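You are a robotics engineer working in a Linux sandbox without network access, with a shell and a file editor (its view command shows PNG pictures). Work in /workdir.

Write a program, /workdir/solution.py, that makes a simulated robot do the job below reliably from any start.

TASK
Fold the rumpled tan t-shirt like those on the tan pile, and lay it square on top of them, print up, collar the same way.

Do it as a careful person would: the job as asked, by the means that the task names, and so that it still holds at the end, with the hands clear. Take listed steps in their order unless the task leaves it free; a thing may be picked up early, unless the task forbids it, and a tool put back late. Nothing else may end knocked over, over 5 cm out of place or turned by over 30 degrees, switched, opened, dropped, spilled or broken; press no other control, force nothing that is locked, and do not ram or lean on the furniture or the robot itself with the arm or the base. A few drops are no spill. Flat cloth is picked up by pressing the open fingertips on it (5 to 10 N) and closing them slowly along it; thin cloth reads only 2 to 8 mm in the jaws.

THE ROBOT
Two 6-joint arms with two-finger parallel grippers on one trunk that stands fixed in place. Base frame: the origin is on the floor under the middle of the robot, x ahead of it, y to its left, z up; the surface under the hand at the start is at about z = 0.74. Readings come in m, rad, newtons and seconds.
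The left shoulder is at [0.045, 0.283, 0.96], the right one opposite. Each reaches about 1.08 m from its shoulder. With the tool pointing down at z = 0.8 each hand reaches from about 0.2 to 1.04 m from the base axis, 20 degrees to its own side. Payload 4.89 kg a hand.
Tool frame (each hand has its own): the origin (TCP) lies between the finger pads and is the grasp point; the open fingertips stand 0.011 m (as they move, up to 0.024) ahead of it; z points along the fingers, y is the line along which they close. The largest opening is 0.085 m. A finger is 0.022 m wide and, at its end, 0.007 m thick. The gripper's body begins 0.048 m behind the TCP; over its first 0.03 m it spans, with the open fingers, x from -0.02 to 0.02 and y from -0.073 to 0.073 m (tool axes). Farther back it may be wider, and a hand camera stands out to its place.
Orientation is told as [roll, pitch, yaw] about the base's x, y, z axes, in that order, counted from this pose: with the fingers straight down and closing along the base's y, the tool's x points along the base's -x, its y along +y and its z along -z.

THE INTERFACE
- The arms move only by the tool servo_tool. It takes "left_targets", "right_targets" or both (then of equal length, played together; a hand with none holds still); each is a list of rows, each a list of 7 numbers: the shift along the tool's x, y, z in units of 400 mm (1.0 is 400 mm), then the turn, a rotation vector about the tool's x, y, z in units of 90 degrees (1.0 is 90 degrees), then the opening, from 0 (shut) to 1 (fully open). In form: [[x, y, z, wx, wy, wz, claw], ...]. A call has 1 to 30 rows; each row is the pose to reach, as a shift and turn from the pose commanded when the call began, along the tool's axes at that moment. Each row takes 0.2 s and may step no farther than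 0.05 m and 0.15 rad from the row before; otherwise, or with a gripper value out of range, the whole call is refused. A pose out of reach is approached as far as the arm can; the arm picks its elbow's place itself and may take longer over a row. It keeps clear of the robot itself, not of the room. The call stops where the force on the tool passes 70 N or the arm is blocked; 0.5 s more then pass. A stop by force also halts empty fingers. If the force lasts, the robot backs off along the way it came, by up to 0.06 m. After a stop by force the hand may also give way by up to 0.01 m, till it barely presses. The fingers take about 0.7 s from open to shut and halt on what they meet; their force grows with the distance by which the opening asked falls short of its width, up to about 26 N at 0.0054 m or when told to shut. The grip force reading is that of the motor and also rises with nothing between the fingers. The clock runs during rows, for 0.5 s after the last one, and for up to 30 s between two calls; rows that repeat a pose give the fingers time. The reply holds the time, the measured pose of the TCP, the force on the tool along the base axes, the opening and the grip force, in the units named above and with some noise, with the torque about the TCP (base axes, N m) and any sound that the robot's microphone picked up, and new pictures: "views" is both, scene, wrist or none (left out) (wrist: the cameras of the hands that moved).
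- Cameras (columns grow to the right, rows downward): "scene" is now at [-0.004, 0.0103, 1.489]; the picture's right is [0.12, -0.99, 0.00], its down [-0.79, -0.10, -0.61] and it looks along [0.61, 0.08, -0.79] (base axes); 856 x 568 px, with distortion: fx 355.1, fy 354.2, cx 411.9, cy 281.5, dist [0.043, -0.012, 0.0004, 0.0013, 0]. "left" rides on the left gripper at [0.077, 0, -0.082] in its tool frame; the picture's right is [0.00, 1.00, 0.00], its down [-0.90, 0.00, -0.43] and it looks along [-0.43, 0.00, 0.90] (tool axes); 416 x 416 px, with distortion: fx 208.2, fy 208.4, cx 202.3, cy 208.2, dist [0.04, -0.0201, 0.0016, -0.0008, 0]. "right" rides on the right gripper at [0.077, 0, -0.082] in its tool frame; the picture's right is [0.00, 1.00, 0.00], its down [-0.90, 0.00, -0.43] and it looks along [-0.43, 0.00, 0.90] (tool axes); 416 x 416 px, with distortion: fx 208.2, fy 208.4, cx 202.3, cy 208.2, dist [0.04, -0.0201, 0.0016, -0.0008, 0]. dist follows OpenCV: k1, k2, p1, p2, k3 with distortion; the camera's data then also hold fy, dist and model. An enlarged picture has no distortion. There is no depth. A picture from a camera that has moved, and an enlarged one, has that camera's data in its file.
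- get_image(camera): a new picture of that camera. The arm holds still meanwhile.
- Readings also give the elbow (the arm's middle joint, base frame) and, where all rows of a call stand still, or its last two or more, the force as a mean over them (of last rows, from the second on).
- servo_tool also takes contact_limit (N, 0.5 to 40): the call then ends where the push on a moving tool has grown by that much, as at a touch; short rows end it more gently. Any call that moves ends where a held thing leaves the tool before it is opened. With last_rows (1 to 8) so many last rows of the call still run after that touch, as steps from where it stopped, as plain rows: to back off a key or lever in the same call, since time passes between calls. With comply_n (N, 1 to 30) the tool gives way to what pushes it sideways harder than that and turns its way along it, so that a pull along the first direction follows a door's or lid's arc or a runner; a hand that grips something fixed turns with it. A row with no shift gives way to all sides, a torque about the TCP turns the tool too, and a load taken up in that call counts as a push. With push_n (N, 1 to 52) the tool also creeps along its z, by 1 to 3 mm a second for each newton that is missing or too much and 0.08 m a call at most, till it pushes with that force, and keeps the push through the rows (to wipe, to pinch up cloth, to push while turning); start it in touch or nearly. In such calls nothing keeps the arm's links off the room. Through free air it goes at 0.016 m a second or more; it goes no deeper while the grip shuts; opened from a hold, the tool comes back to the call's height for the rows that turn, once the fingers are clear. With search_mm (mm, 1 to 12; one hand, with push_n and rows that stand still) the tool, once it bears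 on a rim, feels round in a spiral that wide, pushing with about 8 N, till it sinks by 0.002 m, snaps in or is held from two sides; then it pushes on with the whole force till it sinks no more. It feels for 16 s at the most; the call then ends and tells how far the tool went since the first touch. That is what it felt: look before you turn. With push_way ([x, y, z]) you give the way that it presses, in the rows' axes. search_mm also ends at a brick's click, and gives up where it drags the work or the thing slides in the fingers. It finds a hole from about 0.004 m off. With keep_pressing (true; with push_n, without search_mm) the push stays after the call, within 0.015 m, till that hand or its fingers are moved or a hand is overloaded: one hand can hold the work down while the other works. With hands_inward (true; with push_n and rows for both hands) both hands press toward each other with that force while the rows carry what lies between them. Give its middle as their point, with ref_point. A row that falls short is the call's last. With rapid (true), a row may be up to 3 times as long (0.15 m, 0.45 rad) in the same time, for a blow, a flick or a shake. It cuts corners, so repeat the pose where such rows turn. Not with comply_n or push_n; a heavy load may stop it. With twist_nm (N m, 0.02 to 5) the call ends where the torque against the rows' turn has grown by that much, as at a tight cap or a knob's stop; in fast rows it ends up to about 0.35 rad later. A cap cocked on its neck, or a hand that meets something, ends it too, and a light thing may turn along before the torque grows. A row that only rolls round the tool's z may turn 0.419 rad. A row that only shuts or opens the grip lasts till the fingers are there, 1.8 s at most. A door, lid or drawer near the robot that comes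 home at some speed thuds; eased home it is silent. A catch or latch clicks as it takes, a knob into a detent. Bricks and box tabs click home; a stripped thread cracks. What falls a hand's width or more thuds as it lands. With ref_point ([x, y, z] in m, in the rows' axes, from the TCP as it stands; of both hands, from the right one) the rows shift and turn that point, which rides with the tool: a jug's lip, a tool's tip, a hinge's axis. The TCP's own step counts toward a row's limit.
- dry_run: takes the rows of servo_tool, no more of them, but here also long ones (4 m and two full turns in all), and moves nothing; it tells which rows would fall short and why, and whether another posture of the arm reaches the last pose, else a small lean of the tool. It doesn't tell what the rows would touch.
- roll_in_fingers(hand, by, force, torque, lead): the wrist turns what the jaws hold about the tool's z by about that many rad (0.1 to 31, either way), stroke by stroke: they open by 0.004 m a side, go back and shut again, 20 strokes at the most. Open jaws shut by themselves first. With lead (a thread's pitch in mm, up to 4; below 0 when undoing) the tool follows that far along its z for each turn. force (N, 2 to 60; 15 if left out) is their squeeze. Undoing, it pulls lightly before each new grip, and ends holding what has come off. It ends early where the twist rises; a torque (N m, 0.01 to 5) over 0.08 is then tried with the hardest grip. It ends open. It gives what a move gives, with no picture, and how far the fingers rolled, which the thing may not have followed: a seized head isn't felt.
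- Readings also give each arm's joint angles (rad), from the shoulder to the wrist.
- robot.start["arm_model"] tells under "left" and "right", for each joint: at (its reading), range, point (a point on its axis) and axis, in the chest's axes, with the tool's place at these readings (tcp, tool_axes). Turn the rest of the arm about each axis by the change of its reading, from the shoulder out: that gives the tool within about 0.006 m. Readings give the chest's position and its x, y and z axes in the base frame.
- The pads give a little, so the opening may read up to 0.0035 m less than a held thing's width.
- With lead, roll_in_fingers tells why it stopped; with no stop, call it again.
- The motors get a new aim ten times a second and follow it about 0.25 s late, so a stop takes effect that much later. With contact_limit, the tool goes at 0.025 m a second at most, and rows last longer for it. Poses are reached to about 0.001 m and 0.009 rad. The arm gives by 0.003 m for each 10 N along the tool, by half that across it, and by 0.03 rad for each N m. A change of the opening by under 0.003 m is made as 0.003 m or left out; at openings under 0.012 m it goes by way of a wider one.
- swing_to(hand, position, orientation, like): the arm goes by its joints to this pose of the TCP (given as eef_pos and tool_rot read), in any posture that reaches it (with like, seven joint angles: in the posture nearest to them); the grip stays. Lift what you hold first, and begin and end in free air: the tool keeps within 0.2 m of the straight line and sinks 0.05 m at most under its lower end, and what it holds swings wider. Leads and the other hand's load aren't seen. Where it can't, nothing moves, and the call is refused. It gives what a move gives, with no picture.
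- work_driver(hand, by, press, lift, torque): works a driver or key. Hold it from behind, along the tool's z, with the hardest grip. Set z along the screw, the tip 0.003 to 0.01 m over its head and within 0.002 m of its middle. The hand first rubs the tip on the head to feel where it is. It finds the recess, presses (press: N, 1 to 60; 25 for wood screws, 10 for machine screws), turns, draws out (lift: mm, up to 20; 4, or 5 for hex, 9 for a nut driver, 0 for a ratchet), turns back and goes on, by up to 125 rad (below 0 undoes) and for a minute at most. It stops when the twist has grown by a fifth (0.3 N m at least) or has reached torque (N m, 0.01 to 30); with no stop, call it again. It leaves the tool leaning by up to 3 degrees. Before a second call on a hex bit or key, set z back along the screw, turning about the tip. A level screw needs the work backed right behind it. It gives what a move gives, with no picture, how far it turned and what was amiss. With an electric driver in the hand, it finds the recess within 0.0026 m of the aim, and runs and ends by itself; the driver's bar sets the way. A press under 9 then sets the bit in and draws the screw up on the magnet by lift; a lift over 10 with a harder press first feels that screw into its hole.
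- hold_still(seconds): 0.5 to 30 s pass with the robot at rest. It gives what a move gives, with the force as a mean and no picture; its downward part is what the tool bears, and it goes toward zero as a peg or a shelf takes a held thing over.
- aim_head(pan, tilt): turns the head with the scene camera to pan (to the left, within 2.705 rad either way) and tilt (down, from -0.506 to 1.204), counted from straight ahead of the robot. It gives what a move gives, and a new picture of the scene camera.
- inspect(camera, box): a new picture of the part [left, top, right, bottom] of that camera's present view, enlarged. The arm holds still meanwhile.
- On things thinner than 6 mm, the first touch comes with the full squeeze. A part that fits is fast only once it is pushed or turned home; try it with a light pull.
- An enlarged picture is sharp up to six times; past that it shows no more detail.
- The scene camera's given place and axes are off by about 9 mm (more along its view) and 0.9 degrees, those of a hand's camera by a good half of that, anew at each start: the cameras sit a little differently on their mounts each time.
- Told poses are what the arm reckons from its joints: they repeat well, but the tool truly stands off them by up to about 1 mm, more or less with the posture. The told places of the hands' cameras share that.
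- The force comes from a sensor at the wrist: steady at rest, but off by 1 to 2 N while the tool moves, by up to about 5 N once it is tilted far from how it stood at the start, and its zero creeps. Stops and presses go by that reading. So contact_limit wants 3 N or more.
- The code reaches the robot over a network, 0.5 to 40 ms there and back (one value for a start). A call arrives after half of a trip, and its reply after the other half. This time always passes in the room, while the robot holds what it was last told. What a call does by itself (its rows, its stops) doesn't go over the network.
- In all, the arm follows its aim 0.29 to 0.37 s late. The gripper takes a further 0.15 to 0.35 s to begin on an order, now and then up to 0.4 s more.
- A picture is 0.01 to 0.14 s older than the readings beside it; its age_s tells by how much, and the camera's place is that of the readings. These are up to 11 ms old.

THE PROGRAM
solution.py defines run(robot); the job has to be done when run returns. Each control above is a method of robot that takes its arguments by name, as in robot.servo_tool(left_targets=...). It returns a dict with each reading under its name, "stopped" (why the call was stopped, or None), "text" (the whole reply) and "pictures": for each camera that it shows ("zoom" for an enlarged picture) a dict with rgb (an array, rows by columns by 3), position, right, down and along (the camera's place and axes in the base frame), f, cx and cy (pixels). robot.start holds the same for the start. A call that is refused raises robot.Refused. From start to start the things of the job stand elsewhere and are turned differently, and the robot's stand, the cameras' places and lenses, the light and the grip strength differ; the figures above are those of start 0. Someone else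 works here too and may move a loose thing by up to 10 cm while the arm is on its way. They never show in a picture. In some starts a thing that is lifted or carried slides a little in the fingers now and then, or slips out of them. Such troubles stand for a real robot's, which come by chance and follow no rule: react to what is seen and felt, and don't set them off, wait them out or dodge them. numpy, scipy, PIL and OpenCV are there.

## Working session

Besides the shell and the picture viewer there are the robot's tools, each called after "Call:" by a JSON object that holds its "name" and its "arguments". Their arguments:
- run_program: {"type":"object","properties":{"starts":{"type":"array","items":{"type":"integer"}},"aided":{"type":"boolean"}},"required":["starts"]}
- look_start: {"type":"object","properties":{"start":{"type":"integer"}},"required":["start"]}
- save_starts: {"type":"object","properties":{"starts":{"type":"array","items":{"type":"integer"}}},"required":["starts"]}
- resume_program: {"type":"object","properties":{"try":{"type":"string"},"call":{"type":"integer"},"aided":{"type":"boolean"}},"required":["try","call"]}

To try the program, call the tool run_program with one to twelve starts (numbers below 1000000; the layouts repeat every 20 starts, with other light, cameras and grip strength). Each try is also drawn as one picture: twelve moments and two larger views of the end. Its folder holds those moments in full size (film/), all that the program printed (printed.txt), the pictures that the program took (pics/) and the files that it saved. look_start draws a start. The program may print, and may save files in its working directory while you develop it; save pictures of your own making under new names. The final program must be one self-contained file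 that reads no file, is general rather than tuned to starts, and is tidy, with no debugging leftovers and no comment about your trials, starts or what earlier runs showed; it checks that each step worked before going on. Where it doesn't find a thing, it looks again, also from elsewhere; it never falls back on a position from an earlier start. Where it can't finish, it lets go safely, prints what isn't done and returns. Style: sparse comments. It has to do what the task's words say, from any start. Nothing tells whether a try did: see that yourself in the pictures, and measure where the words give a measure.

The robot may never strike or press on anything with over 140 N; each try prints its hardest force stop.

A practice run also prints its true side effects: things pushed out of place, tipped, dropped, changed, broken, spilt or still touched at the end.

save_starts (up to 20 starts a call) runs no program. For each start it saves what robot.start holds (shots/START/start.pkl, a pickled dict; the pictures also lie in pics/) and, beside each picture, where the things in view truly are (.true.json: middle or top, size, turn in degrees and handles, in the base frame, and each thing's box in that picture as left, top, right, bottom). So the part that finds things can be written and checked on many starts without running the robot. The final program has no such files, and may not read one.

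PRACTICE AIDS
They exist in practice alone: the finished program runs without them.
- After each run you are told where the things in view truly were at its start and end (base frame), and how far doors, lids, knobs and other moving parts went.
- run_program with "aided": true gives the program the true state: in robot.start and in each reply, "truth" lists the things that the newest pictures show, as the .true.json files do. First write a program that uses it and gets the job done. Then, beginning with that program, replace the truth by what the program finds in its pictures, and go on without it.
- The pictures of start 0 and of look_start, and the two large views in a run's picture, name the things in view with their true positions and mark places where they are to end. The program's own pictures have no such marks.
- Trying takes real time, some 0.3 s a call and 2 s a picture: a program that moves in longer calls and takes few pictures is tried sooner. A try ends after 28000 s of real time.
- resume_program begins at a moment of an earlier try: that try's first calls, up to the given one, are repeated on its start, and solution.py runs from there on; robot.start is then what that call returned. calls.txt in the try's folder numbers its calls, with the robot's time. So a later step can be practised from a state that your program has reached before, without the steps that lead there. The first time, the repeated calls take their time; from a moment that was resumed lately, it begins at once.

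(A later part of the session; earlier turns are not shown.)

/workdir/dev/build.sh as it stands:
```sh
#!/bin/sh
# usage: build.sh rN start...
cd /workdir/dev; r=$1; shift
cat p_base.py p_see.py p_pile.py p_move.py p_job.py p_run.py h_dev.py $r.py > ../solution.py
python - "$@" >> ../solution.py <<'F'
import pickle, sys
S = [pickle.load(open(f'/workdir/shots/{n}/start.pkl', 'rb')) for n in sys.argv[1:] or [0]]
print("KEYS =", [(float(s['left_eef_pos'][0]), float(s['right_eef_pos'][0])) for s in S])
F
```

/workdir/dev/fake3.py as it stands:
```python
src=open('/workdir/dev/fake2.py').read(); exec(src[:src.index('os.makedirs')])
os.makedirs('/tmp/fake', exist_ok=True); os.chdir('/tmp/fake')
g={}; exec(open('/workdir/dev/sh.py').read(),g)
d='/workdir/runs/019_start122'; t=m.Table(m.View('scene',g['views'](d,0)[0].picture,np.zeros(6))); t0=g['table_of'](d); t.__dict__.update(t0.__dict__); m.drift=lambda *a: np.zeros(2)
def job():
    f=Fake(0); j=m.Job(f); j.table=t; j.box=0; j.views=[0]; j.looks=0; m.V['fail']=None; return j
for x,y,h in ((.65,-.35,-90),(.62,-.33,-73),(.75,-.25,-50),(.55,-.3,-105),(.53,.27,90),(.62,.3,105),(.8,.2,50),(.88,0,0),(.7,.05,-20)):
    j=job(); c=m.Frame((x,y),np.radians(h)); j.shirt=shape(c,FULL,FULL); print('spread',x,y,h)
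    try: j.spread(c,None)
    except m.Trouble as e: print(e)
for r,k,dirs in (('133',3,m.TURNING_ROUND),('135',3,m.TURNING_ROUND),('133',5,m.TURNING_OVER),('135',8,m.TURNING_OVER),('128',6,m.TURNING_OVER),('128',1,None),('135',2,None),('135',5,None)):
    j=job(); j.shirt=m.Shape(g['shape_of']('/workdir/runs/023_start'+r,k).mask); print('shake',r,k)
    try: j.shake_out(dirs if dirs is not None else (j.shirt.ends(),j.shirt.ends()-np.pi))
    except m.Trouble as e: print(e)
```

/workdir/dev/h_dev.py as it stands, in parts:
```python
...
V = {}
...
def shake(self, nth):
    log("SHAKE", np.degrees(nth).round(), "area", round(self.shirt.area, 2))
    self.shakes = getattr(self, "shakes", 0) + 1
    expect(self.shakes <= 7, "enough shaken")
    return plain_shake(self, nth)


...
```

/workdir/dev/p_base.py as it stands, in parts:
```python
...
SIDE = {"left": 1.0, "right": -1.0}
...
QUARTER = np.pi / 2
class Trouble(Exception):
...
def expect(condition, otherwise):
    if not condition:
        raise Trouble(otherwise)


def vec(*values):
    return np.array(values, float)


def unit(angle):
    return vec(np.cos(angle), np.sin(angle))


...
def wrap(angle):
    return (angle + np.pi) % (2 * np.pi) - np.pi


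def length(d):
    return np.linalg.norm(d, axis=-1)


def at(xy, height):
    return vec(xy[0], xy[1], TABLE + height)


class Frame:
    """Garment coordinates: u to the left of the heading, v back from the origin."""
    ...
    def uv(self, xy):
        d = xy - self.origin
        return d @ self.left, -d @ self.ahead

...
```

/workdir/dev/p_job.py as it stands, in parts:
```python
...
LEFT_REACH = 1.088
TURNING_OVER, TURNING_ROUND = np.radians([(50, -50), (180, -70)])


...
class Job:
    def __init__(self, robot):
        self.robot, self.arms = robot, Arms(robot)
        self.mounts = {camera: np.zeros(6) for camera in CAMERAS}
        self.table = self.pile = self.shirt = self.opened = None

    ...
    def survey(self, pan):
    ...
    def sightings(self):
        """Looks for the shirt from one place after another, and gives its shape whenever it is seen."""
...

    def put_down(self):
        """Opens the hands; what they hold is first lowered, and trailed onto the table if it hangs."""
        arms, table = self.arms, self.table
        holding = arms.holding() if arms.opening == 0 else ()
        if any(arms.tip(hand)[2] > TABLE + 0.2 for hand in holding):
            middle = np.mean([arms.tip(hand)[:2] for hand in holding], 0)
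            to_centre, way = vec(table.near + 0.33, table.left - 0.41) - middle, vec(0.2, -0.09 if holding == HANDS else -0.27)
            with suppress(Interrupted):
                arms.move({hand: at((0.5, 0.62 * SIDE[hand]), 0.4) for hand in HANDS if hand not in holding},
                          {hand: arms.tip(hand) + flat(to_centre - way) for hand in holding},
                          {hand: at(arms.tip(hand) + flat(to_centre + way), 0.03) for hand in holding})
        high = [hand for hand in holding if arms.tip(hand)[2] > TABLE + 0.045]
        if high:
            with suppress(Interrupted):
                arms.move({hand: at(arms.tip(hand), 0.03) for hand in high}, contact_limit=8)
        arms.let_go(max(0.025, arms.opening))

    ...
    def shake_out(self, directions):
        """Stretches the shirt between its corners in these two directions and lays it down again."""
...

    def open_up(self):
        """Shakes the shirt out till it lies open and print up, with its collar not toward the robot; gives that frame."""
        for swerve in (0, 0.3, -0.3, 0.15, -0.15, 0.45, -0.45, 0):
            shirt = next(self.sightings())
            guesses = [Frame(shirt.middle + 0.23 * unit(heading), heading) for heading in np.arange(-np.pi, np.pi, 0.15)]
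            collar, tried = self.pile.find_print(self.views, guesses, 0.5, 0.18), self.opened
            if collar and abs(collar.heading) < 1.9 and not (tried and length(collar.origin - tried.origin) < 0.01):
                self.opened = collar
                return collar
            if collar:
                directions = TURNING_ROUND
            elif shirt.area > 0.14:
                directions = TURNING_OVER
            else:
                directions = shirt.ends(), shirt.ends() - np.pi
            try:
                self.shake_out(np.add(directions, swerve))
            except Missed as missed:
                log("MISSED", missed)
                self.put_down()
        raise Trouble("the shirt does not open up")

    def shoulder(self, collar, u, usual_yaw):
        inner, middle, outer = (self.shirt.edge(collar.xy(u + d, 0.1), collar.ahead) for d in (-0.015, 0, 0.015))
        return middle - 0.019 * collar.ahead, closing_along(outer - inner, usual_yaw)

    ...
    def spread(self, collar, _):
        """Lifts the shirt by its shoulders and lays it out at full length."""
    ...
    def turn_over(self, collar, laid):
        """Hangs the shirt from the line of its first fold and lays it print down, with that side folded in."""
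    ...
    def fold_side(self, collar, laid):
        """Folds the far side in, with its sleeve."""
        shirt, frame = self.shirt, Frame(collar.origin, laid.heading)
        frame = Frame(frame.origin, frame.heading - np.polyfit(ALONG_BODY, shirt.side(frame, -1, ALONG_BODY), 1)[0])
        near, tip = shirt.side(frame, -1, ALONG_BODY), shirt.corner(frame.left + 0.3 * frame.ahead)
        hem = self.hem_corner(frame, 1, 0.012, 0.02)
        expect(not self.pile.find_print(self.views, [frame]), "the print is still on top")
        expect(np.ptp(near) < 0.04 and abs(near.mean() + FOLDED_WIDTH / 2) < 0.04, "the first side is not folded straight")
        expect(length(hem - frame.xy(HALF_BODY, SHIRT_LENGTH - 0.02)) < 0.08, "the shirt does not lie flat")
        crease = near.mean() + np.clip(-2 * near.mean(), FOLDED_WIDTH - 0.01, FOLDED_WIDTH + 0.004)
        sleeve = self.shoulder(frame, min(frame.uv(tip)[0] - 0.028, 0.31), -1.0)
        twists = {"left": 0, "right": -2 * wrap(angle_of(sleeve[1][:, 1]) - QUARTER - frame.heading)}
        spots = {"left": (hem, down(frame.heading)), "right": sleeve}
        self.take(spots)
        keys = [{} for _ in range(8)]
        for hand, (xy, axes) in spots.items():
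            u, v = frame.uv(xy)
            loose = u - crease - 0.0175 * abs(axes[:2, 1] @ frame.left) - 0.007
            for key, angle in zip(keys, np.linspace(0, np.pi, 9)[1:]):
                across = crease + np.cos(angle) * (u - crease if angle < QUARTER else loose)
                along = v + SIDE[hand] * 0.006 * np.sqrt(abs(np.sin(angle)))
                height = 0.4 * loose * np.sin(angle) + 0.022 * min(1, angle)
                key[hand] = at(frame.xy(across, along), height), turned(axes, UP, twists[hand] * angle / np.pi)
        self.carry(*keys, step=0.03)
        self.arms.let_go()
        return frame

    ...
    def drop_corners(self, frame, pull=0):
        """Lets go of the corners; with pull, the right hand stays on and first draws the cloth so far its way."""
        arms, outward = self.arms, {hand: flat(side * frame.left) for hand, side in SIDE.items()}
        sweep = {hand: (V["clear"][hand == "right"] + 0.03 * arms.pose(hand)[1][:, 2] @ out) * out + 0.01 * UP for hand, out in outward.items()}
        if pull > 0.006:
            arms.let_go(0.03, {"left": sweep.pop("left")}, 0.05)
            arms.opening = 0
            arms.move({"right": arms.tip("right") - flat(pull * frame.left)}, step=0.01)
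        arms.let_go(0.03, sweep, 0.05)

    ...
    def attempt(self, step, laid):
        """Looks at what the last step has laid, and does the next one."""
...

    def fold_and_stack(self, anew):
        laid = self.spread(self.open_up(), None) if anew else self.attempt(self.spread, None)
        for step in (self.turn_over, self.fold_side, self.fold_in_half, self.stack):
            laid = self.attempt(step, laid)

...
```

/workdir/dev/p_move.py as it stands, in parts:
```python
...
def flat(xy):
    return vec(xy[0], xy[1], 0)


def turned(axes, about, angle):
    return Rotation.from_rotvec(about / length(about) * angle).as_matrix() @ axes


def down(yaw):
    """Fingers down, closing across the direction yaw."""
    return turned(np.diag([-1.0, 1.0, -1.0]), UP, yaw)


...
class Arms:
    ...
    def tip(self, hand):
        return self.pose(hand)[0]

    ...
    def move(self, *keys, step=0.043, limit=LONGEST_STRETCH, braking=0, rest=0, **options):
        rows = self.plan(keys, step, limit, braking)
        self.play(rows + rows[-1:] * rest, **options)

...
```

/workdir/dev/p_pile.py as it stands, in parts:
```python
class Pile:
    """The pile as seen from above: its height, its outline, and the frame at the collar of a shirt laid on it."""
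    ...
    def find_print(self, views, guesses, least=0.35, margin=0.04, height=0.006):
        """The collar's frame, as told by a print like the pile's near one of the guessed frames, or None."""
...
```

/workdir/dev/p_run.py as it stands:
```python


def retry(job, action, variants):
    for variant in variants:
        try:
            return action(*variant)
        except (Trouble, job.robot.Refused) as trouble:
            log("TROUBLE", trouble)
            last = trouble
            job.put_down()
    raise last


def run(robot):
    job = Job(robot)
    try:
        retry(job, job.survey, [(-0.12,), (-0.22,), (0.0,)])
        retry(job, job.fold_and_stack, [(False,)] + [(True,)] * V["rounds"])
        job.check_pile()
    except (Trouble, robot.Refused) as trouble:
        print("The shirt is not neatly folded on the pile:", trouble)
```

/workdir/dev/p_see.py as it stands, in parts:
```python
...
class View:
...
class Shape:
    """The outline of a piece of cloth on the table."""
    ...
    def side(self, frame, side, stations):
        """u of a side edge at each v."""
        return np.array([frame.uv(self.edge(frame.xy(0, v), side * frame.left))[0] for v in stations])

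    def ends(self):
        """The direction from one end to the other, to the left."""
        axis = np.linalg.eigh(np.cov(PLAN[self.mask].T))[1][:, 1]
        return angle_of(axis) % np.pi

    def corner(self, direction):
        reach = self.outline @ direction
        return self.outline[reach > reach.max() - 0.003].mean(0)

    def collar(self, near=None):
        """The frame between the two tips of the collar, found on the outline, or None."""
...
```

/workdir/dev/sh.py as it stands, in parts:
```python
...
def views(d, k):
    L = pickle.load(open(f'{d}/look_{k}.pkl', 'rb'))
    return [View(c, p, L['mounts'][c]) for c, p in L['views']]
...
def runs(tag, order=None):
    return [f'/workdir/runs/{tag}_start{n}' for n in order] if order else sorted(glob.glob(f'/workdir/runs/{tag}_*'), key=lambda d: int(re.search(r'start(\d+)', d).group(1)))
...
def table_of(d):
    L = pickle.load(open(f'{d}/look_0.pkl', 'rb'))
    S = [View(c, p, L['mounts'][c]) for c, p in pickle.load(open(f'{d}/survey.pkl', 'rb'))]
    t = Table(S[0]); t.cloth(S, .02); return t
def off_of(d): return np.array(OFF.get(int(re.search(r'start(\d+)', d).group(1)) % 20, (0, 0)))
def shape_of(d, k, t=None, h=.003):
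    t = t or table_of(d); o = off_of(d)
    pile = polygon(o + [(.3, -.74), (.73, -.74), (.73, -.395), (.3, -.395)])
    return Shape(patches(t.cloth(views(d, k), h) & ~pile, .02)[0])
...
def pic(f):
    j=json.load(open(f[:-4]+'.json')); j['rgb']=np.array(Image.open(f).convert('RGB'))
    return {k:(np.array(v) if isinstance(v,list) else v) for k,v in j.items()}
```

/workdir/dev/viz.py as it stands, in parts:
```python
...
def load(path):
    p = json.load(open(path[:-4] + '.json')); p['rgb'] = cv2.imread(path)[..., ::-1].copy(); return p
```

View /workdir/pics/t.png

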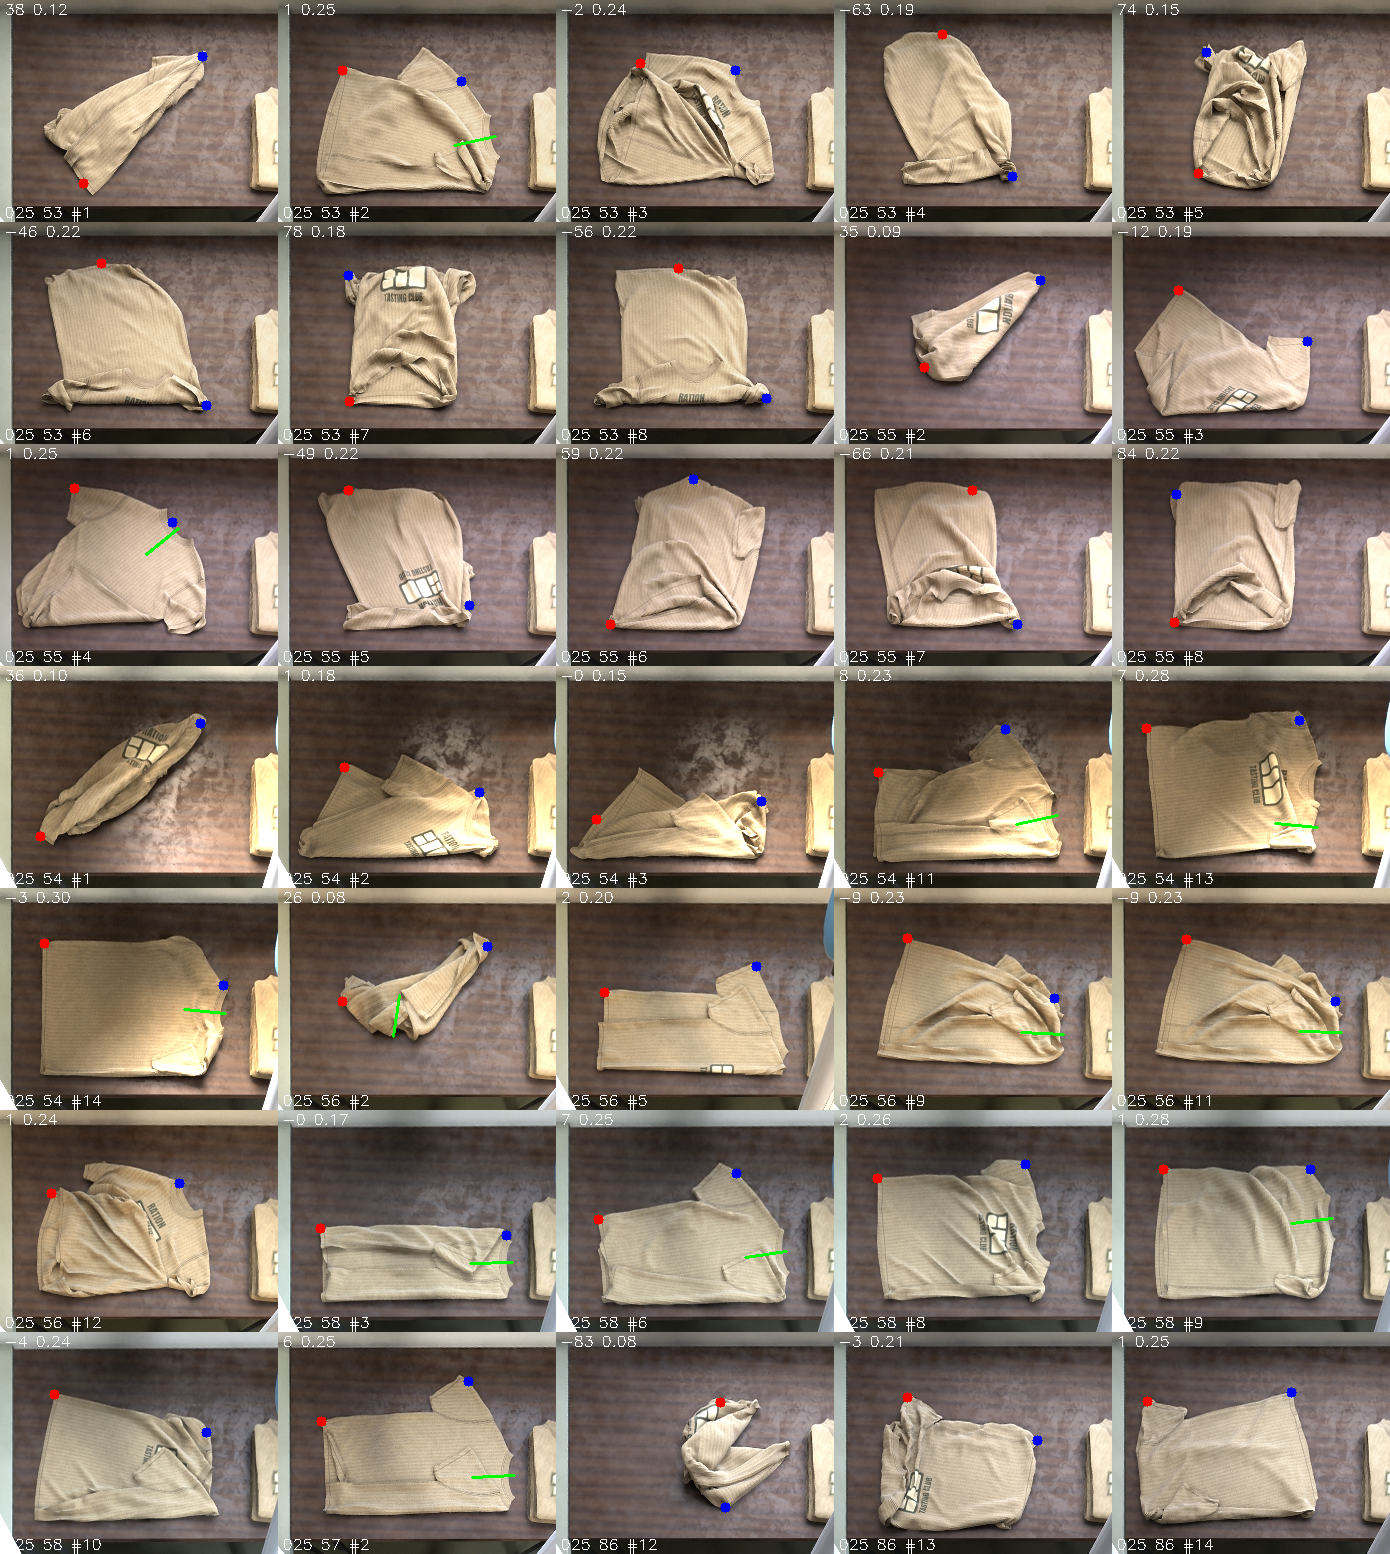

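```bash
cd /workdir; cat > /tmp/c.py <<'F'
exec(open('/workdir/dev/sh.py').read()); exec(open('/workdir/dev/p_pile.py').read())
log=lambda *a: None
ALONG_BODY = np.arange(0.1, 0.63, 0.04)
out=[]
for tag in ('017','019','023','025'):
    for d in runs(tag):
        L=open(d+'/log.txt').read()
        m=re.search(r'STEP fold_side next look (\d+)',L)
        if not m or 'TROUBLE' in L[:m.end()+30]: continue
        s=shape_of(d,int(m.group(1))); off=off_of(d)
        c=s.collar(Frame(off+(.512,-.377),-QUARTER))
        if not c: print(d,'no collar'); continue
        f=Frame(c.origin,-QUARTER); f=Frame(f.origin, f.heading - np.polyfit(ALONG_BODY, s.side(f, -1, ALONG_BODY), 1)[0])
        out.append((round(float(f.uv(s.corner(f.left+.3*f.ahead))[0]),3),round(float(s.area),3),round(float(c.heading),2),d[-11:]))
out.sort(); print(len(out),out[:6],out[-2:]); print(min(o[1] for o in out),min(o[2] for o in out),max(o[2] for o in out))
F
python /tmp/c.py 2>&1 | tail -8
cat > /tmp/c2.py <<'F'
exec(open('/workdir/dev/sh.py').read()); exec(open('/workdir/dev/p_pile.py').read())
best=[]
log=lambda *a: best.append(a[1]) if a[0]=='PRINT' else None
for n,ks in ((53,(2,)),(54,(4,5,9,11,13,14,15)),(56,(5,7,9,12)),(58,(3,4,6,8,9,10,11,12,13)),(57,(2,3)),(86,(6,21))):
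    d=runs('025',[n])[0]; t=table_of(d); off=off_of(d)
    L=pickle.load(open(f'{d}/look_0.pkl','rb')); S=[View(c,p,L['mounts'][c]) for c,p in pickle.load(open(f'{d}/survey.pkl','rb'))]
    fs=sorted(glob.glob(d+'/pics/*_right.png')); ab=View('right',pic(fs[5]),L['mounts']['right'])
    P=Pile(t,ab,S,off+(.516,-.563))
    for k in ks:
        s=shape_of(d,k,t); V=views(d,k)
        g=[Frame(s.middle+.23*unit(h),h) for h in np.arange(-np.pi,np.pi,.15)]
        pr=P.find_print(V,g,0.,.18); b=best[-1]; c=s.collar(pr if b>.5 else None)
        if c: P.find_print(V,[c],0.)
        print(n,k,'area %.2f'%s.area,'wide',b,round(pr.heading,2),'collar',c and (c.origin.round(2),round(wrap(c.heading),2),best[-1]))
F
python /tmp/c2.py 2>&1 | sed 's/np.float64//g;s/array//' | tail -30
```

```text
38 [(0.349, 0.26, -1.57, '025_start90'), (0.357, 0.259, -1.59, '17_start100'), (0.358, 0.263, -1.6, '19_start130'), (0.36, 0.255, -1.59, '19_start125'), (0.361, 0.261, -1.59, '19_start127'), (0.362, 0.254, -1.56, '23_start147')] [(0.374, 0.263, -1.6, '25_start185'), (0.374, 0.265, -1.6, '025_start47')]
0.253 -1.63 -1.55
53 2 area 0.25 wide 0.31 2.26 collar (([ 0.53, -0.3 ]), (-1.34), 0.16)
54 4 area 0.27 wide 0.62 -1.64 collar None
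54 5 area 0.24 wide 0.79 -1.04 collar (([ 0.89, -0.15]), (-0.72), 0.21)
54 9 area 0.23 wide 0.53 -1.64 collar None
54 11 area 0.23 wide 0.37 0.01 collar (([ 0.58, -0.27]), (-1.37), 0.28)
54 13 area 0.28 wide 0.49 -1.49 collar (([ 0.54, -0.21]), (-1.68), 0.12)
54 14 area 0.30 wide 0.32 0.16 collar (([ 0.67, -0.28]), (-1.66), 0.31)
54 15 area 0.25 wide 0.34 -2.99 collar None
56 5 area 0.20 wide 0.34 -0.89 collar None
56 7 area 0.28 wide 0.7 -1.34 collar (([ 0.71, -0.25]), (-1.25), 0.64)
56 9 area 0.23 wide 0.36 2.86 collar (([ 0.5 , -0.34]), (-1.61), 0.21)
56 12 area 0.24 wide 0.33 -2.99 collar None
58 3 area 0.17 wide 0.34 1.81 collar (([ 0.57, -0.31]), (-1.53), 0.14)
58 4 area 0.26 wide 0.78 -1.64 collar None
58 6 area 0.25 wide 0.35 3.01 collar (([ 0.61, -0.3 ]), (-1.43), 0.18)
58 8 area 0.26 wide 0.45 1.36 collar None
58 9 area 0.28 wide 0.37 -1.19 collar (([ 0.73, -0.26]), (-1.46), 0.23)
58 10 area 0.24 wide 0.37 0.01 collar None
58 11 area 0.25 wide 0.36 -0.14 collar None
58 12 area 0.26 wide 0.35 0.01 collar (([ 0.67, -0.23]), (-1.38), 0.23)
58 13 area 0.26 wide 0.37 -1.19 collar (([ 0.67, -0.25]), (-1.44), 0.25)
57 2 area 0.25 wide 0.4 0.01 collar (([ 0.5 , -0.37]), (-1.54), 0.19)
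57 3 area 0.27 wide 0.77 -1.34 collar (([ 0.66, -0.26]), (-1.55), 0.4)
86 6 area 0.21 wide 0.42 0.01 collar (([ 0.52, -0.36]), (-1.58), 0.2)
86 21 area 0.21 wide 0.39 -2.99 collar (([ 0.5 , -0.34]), (-1.46), 0.17)
```

```bash
cd /workdir; python - <<'F'
p='dev/p_job.py'; s=open(p).read()
a=s.index('    def open_up(self):'); b=s.index('    def shoulder(self')
s=s[:a]+'''    def open_up(self, swerve):
        """Gives the frame at the collar once the shirt lies crosswise and print up; till then it is shaken out."""
        shirt, before = next(self.sightings()), self.last_seen
        self.last_seen = shirt.middle
        guesses = [Frame(shirt.middle + 0.23 * unit(heading), heading) for heading in np.arange(-np.pi, np.pi, 0.15)]
        printed = self.pile.find_print(self.views, guesses, 0.48, 0.18)
        crosswise = Frame(shirt.corner(unit(-QUARTER)), -QUARTER)
        collar, changed = shirt.collar(crosswise), length(shirt.middle - before) > 0.004
        if changed and printed and abs(printed.heading) < 1.9:
            return printed if printed.heading < -1.1 else self.spread(printed, None)
        if changed and collar and not printed and shirt.area > 0.15:
            return self.turn_over(collar, crosswise)
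        side, apart = shirt.ends() - QUARTER, QUARTER
        if shirt.area > 0.14:
            side, apart = QUARTER * round(side / QUARTER), 0.87
        self.shake_out(side + swerve + vec(apart, -apart))
        raise Trouble("the shirt does not lie open")

'''+s[b:]
s=s.replace("TURNING_OVER, TURNING_ROUND = np.radians([(50, -50), (180, -70)])\n","")
s=s.replace("self.table = self.pile = self.shirt = self.opened = None","self.table = self.pile = self.shirt = None\n        self.last_seen = vec(0, 0)")
s=s.replace('''    def fold_and_stack(self, anew):
        laid = self.spread(self.open_up(), None) if anew else self.attempt(self.spread, None)
''','''    def fold_and_stack(self, swerve):
        laid = self.attempt(self.spread, None) if swerve is None else self.open_up(swerve)
''')
s=s.replace("{hand: arms.tip(hand) + flat(to_centre - way) for hand in holding},","{hand: (arms.tip(hand) + flat(to_centre - way), down(-1.0)) for hand in holding},")
s=s.replace('''"the shirt does not lie flat")
''','''"the shirt does not lie flat")
        expect(frame.uv(tip)[0] > 0.3, "the sleeve is tucked under")
''')
s=s.replace('(V["clear"][hand == "right"] + 0.03','(0.027 + 0.03')
open(p,'w').write(s)
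p='dev/p_run.py'; s=open(p).read()
s=s.replace('''def retry(job, action, variants):''','''def retry(job, action, variants):''').replace("action(*variant)","action(variant)")
s=s.replace("[(-0.12,), (-0.22,), (0.0,)]","(-0.12, -0.22, 0.0)").replace('''[(False,)] + [(True,)] * V["rounds"]''','''(None, 0, 0, 0.15, -0.15, 0, 0.3, -0.3, 0, 0.15, -0.15)''')
open(p,'w').write(s)
p='dev/h_dev.py'; s=open(p).read()
s=s.replace('''    expect(self.shakes <= 7, "enough shaken")\n''','''    expect(self.robot.last["time_s"] < 420, "enough shaken")\n''')
open(p,'w').write(s)
F
cat dev/p_run.py
cat > dev/r17.py <<'F'


OPTIONS = dict(fail=(None,) * 2 + (["spread", 2, "right"], ["spread", 2, "left"], ["lay_crosswise", 2, "left"], ["lay_crosswise", 2, "right"],
                                   "fold_side", "fold_in_half", "turn_over", ["stack", 3, "right"], ["stack", 3, "left"], ["spread", 2, "right"]))
F
cat > dev/fake4.py <<'F'
src=open('/workdir/dev/fake3.py').read(); exec(src[:src.index('for x,y,h in')])
for r,k in ((53,1),(53,4),(53,5),(53,6),(53,7),(55,5),(55,6),(55,8),(86,12),(54,3)):
    j=job(); j.shirt=s=m.Shape(g['shape_of']('/workdir/runs/025_start%d'%r,k).mask); side,apart=s.ends()-m.QUARTER,m.QUARTER
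    if s.area>.14: side,apart=m.QUARTER*round(side/m.QUARTER),.87
    print('shake',r,k,round(np.degrees(side)))
    try: j.shake_out(side+m.vec(apart,-apart))
    except m.Trouble as e: print('   ',e)
for r,k in ((53,2),(54,14),(56,9),(58,3),(58,6),(57,2)):
    j=job(); j.shirt=s=m.Shape(g['shape_of']('/workdir/runs/025_start%d'%r,k).mask); cw=m.Frame(s.corner(m.unit(-m.QUARTER)),-m.QUARTER); c=s.collar(cw)
    print('turn',r,k,c and (c.origin.round(2),round(c.heading,2)))
    try: c and j.turn_over(c,cw)
    except m.Trouble as e: print('   ',e)
# put_down from the carry of the last step
for hold in (('left',),('right',),('left','right')):
  for xy,hd,ol,al in (((.30,-.51),0.,.6,.6),((.45,-.25),.6,.4,.3),((.5,.1),1.3,.14,0)):
    j=job(); A=j.arms; fr=m.Frame(xy,hd); A.opening=0
    mk=lambda fr,ol,al:{h:(m.at(fr.xy(.1*m.SIDE[h],0),.37), m.turned(m.turned(m.down(fr.heading+np.pi-m.SIDE[h]*.15),m.flat(fr.ahead),-m.SIDE[h]*ol*(h=='left')),m.flat(fr.left),al*(h=='left'))) for h in m.HANDS}
    A.move(mk(m.Frame((.5,.1),1.4),0,0),mk(fr,ol,al)); A.holding=lambda:hold; print('put_down',hold,xy)
    j.put_down()
F
dev/build.sh r17 0; python dev/fake4.py 2>&1 | cut -c1-160; python dev/fake2.py 0 5 2>&1 | cut -c1-120
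```

```text
def retry(job, action, variants):
    for variant in variants:
        try:
            return action(variant)
        except (Trouble, job.robot.Refused) as trouble:
            log("TROUBLE", trouble)
            last = trouble
            job.put_down()
    raise last


def run(robot):
    job = Job(robot)
    try:
        retry(job, job.survey, (-0.12, -0.22, 0.0))
        retry(job, job.fold_and_stack, (None, 0, 0, 0.15, -0.15, 0, 0.3, -0.3, 0, 0.15, -0.15))
        job.check_pile()
    except (Trouble, robot.Refused) as trouble:
        print("The shirt is not neatly folded on the pile:", trouble)
shake 53 1 38
shake 53 4 -90
shake 53 5 90
shake 53 6 -90
shake 53 7 90
  1 approach/hover n=13 clear 0.019 (6, 4, 11) st 0.298..0.796 q6 1.07 sinq5 0.73 [0.39 0.2  0.83] 0 [0.77 0.22 0.83] 48
  2 pinch/press n=5 clear 0.020 (6, 4, 3) st 0.279..0.796 q6 1.07 sinq5 0.73 [0.39 0.2  0.77] 0 [0.77 0.22 0.77] 48
  3 press/stay n=3 clear 0.021 (6, 4, 0) st 0.279..0.796 q6 1.07 sinq5 0.73 [0.39 0.2  0.77] 0 [0.77 0.22 0.77] 48
  4 grip/stay n=1 clear 0.021 (6, 4, 0) st 0.279..0.796 q6 1.07 sinq5 0.73 [0.39 0.2  0.77] 0 [0.77 0.22 0.77] 48
  5 shake_out/lay_crosswise n=25 clear -0.019 (5, 4, 3) st 0.299..0.796 q6 1.76 sinq5 0.73 [0.88 0.23 1.29] 29 [ 0.88 -0.14  1.29] 33
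shake 55 5 -90
shake 55 6 90
shake 55 8 90
shake 86 12 -83
shake 54 3 0
turn 53 2 (array([ 0.53, -0.3 ]), np.float64(-1.34))
    the shirt is not spread out
turn 54 14 (array([ 0.67, -0.28]), np.float64(-1.66))
turn 56 9 (array([ 0.5 , -0.34]), np.float64(-1.61))
turn 58 3 (array([ 0.57, -0.31]), np.float64(-1.53))
turn 58 6 (array([ 0.61, -0.3 ]), np.float64(-1.43))
turn 57 2 (array([ 0.5 , -0.37]), np.float64(-1.54))
Traceback (most recent call last):
  File "/workdir/dev/fake4.py", line 18, in <module>
    A.move(mk(m.Frame((.5,.1),1.4),0,0),mk(fr,ol,al)); A.holding=lambda:hold; print('put_down',hold,xy)
    ~~~~~~^^^^^^^^^^^^^^^^^^^^^^^^^^^^^^^^^^^^^^^^^^^
  File "/workdir/solution.py", line 540, in move
    self.play(rows + rows[-1:] * rest, **options)
    ~~~~~~~~~^^^^^^^^^^^^^^^^^^^^^^^^^^^^^^^^^^^^
  File "/workdir/solution.py", line 510, in play
    self.now = self.robot.servo_tool(**targets, **options)
               ~~~~~~~~~~~~~~~~~~~~~^^^^^^^^^^^^^^^^^^^^^^
  File "/workdir/solution.py", line 1076, in call
    if name == "servo_tool" and "views" not in k and stack[-1] == "move" and stack[-2] in FILM:
                                                                             ~~~~~^^^^
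IndexError: list index out of range
REACH [np.float64(0.185), np.float64(0.792)] [np.float64(0.0), np.float64(0.27)]
REACH [np.float64(0.214), np.float64(0.794)] [np.float64(0.0), np.float64(0.08)]
start 0 [0 0]
  53 stack/take_all_layers n=5 clear 0.029 (6, 6, 4) st 0.221..0.766 q6 2.12 sinq5 0.95 [0.44 0.22 0.85] 8 [0.59 0.21 0.
The shirt is not neatly folded on the pile: the shirt is not on the pile
  time 158 calls 63
start 5 [ 0.05 -0.05]
  53 stack/take_all_layers n=5 clear 0.022 (6, 6, 4) st 0.248..0.768 q6 2.10 sinq5 0.99 [0.44 0.17 0.85] 8 [0.59 0.17 0.
  54 attempt/stack n=30 clear 0.036 (6, 6, 0) st 0.346..0.800 q6 2.26 sinq5 0.67 [ 0.35 -0.51  1.12] 53 [ 0.34 -0.72  1.
  56 attempt/stack n=16 clear 0.115 (4, 0, 0) st 0.448..0.810 q6 2.52 sinq5 0.69 [ 0.62 -0.49  0.81] 61 [ 0.63 -0.71  0.
  57 grip/stay n=1 clear 0.169 (6, 6, 0) st 0.494..0.810 q6 2.52 sinq5 0.77 [ 0.62 -0.49  0.81] 61 [ 0.63 -0.71  0.82] 4
The shirt is not neatly folded on the pile: the shirt is not on the pile
  time 163 calls 66
```

```bash
cd /workdir; sed -i 's/side, apart = QUARTER \* round(side \/ QUARTER), 0.87/side, apart = -QUARTER * (abs(side) > QUARTER \/ 2), 0.87/' dev/p_job.py; sed -i 's/side,apart=m.QUARTER\*round(side\/m.QUARTER),.87/side,apart=-m.QUARTER*(abs(side)>.785),.87/; s/    A.move(mk(m.Frame((.5,.1),1.4),0,0),mk(fr,ol,al));/    (lambda: A.move(mk(m.Frame((.5,.1),1.4),0,0),mk(fr,ol,al)))();/' dev/fake4.py; dev/build.sh r17 0; python dev/fake4.py 2>&1 | grep -v "lambda\|^turn" | cut -c1-160
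```

```text
shake 53 1 38
shake 53 4 -90
shake 53 5 -90
    the shirt is out of reach
shake 53 6 -90
shake 53 7 -90
    the shirt is out of reach
shake 55 5 -90
shake 55 6 -90
  2 approach/hover n=10 clear 0.002 (4, 5, 6) st 0.322..0.795 q6 1.40 sinq5 0.75 [ 0.74 -0.24  0.83] 45 [ 0.39 -0.16  0.83] 0
  3 pinch/press n=5 clear 0.016 (4, 5, 0) st 0.305..0.796 q6 1.28 sinq5 0.75 [ 0.74 -0.24  0.77] 45 [ 0.39 -0.16  0.77] 0
  4 press/stay n=3 clear 0.016 (4, 5, 0) st 0.305..0.796 q6 1.28 sinq5 0.75 [ 0.74 -0.24  0.77] 45 [ 0.39 -0.16  0.77] 0
  5 grip/stay n=1 clear 0.016 (4, 5, 0) st 0.305..0.796 q6 1.28 sinq5 0.75 [ 0.74 -0.24  0.77] 45 [ 0.39 -0.16  0.77] 0
  6 shake_out/lay_crosswise n=24 clear -0.055 (4, 5, 3) st 0.314..0.796 q6 1.78 sinq5 0.75 [0.88 0.22 1.29] 30 [ 0.88 -0.13  1.29] 33
shake 55 8 -90
shake 86 12 -83
shake 54 3 0
    the shirt is not spread out
put_down ('left',) (0.3, -0.51)
put_down ('left',) (0.45, -0.25)
put_down ('left',) (0.5, 0.1)
put_down ('right',) (0.3, -0.51)
  3 put_down n=30 clear 0.109 (5, 0, 0) st 0.433..0.725 q6 3.10 sinq5 0.68 [0.51 0.63 1.16] 47 [ 0.33 -0.39  1.13] 0
put_down ('right',) (0.45, -0.25)
  2 put_down n=30 clear 0.133 (6, 6, 0) st 0.485..0.702 q6 3.13 sinq5 0.88 [0.5  0.63 1.16] 28 [0.43 0.15 1.13] 0
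put_down ('right',) (0.5, 0.1)
put_down ('left', 'right') (0.3, -0.51)
put_down ('left', 'right') (0.45, -0.25)
put_down ('left', 'right') (0.5, 0.1)
  2 put_down n=21 clear 0.008 (4, 4, 20) st 0.480..0.796 q6 2.17 sinq5 1.00 [ 0.71 -0.04  0.79] 0 [ 0.9  -0.09  0.79] 0
  3 grip/stay n=1 clear 0.008 (4, 4, 0) st 0.687..0.796 q6 1.22 sinq5 1.00 [ 0.71 -0.04  0.79] 0 [ 0.9  -0.09  0.79] 0
  4 put_down/let_go n=4 clear 0.007 (5, 4, 2) st 0.689..0.796 q6 1.22 sinq5 1.00 [ 0.71 -0.04  0.88] 0 [ 0.9  -0.09  0.88] 3
```

```bash
cd /workdir; sed -i 's/side, apart = -QUARTER \* (abs(side) > QUARTER \/ 2), 0.87/side, apart = QUARTER * round(side \/ QUARTER), 0.87/; s/{hand: at((0.5, 0.62 \* SIDE\[hand\]), 0.4) for hand in HANDS if hand not in holding}/{hand: (at((0.5, 0.62 * SIDE[hand]), 0.4), down(-1.0)) for hand in HANDS if hand not in holding}/' dev/p_job.py; sed -i 's/side,apart=-m.QUARTER\*(abs(side)>.785),.87/side,apart=m.QUARTER*round(side\/m.QUARTER),.87/' dev/fake4.py; dev/build.sh r17 0; python dev/fake4.py 2>&1 | grep -A1 "^put" | grep -v "lambda\|^--" | cut -c1-160; sed -n '/def put_down/,/def tauten/p' dev/p_job.py
```

```text
put_down ('left',) (0.3, -0.51)
put_down ('left',) (0.45, -0.25)
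put_down ('left',) (0.5, 0.1)
put_down ('right',) (0.3, -0.51)
put_down ('right',) (0.45, -0.25)
put_down ('right',) (0.5, 0.1)
put_down ('left', 'right') (0.3, -0.51)
put_down ('left', 'right') (0.45, -0.25)
put_down ('left', 'right') (0.5, 0.1)
  2 put_down n=21 clear 0.008 (4, 4, 20) st 0.480..0.796 q6 2.17 sinq5 1.00 [ 0.71 -0.04  0.79] 0 [ 0.9  -0.09  0.79] 0
    def put_down(self):
        """Opens the hands; what they hold is first lowered, and trailed onto the table if it hangs."""
        arms, table = self.arms, self.table
        holding = arms.holding() if arms.opening == 0 else ()
        if any(arms.tip(hand)[2] > TABLE + 0.2 for hand in holding):
            middle = np.mean([arms.tip(hand)[:2] for hand in holding], 0)
            to_centre, way = vec(table.near + 0.33, table.left - 0.41) - middle, vec(0.2, -0.09 if holding == HANDS else -0.27)
            with suppress(Interrupted):
                arms.move({hand: (at((0.5, 0.62 * SIDE[hand]), 0.4), down(-1.0)) for hand in HANDS if hand not in holding},
                          {hand: (arms.tip(hand) + flat(to_centre - way), down(-1.0)) for hand in holding},
                          {hand: at(arms.tip(hand) + flat(to_centre + way), 0.03) for hand in holding})
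        high = [hand for hand in holding if arms.tip(hand)[2] > TABLE + 0.045]
        if high:
            with suppress(Interrupted):
                arms.move({hand: at(arms.tip(hand), 0.03) for hand in high}, contact_limit=8)
        arms.let_go(max(0.025, arms.opening))

    def tauten(self, stride, widest):
```

Call:
{"name": "save_starts", "arguments": {"starts": [189,205]}}

```text
shots/189: start.pkl, pics/000_scene.true.json, pics/000_right.true.json, pics/000_left.true.json
shots/205: start.pkl, pics/000_scene.true.json, pics/000_right.true.json, pics/000_left.true.json
```

```bash
cd /workdir; dev/build.sh r17 189 205 94 98 102 103 106 108 115 116 117 136; python -c "import solution"
```

```text
(no output)
```

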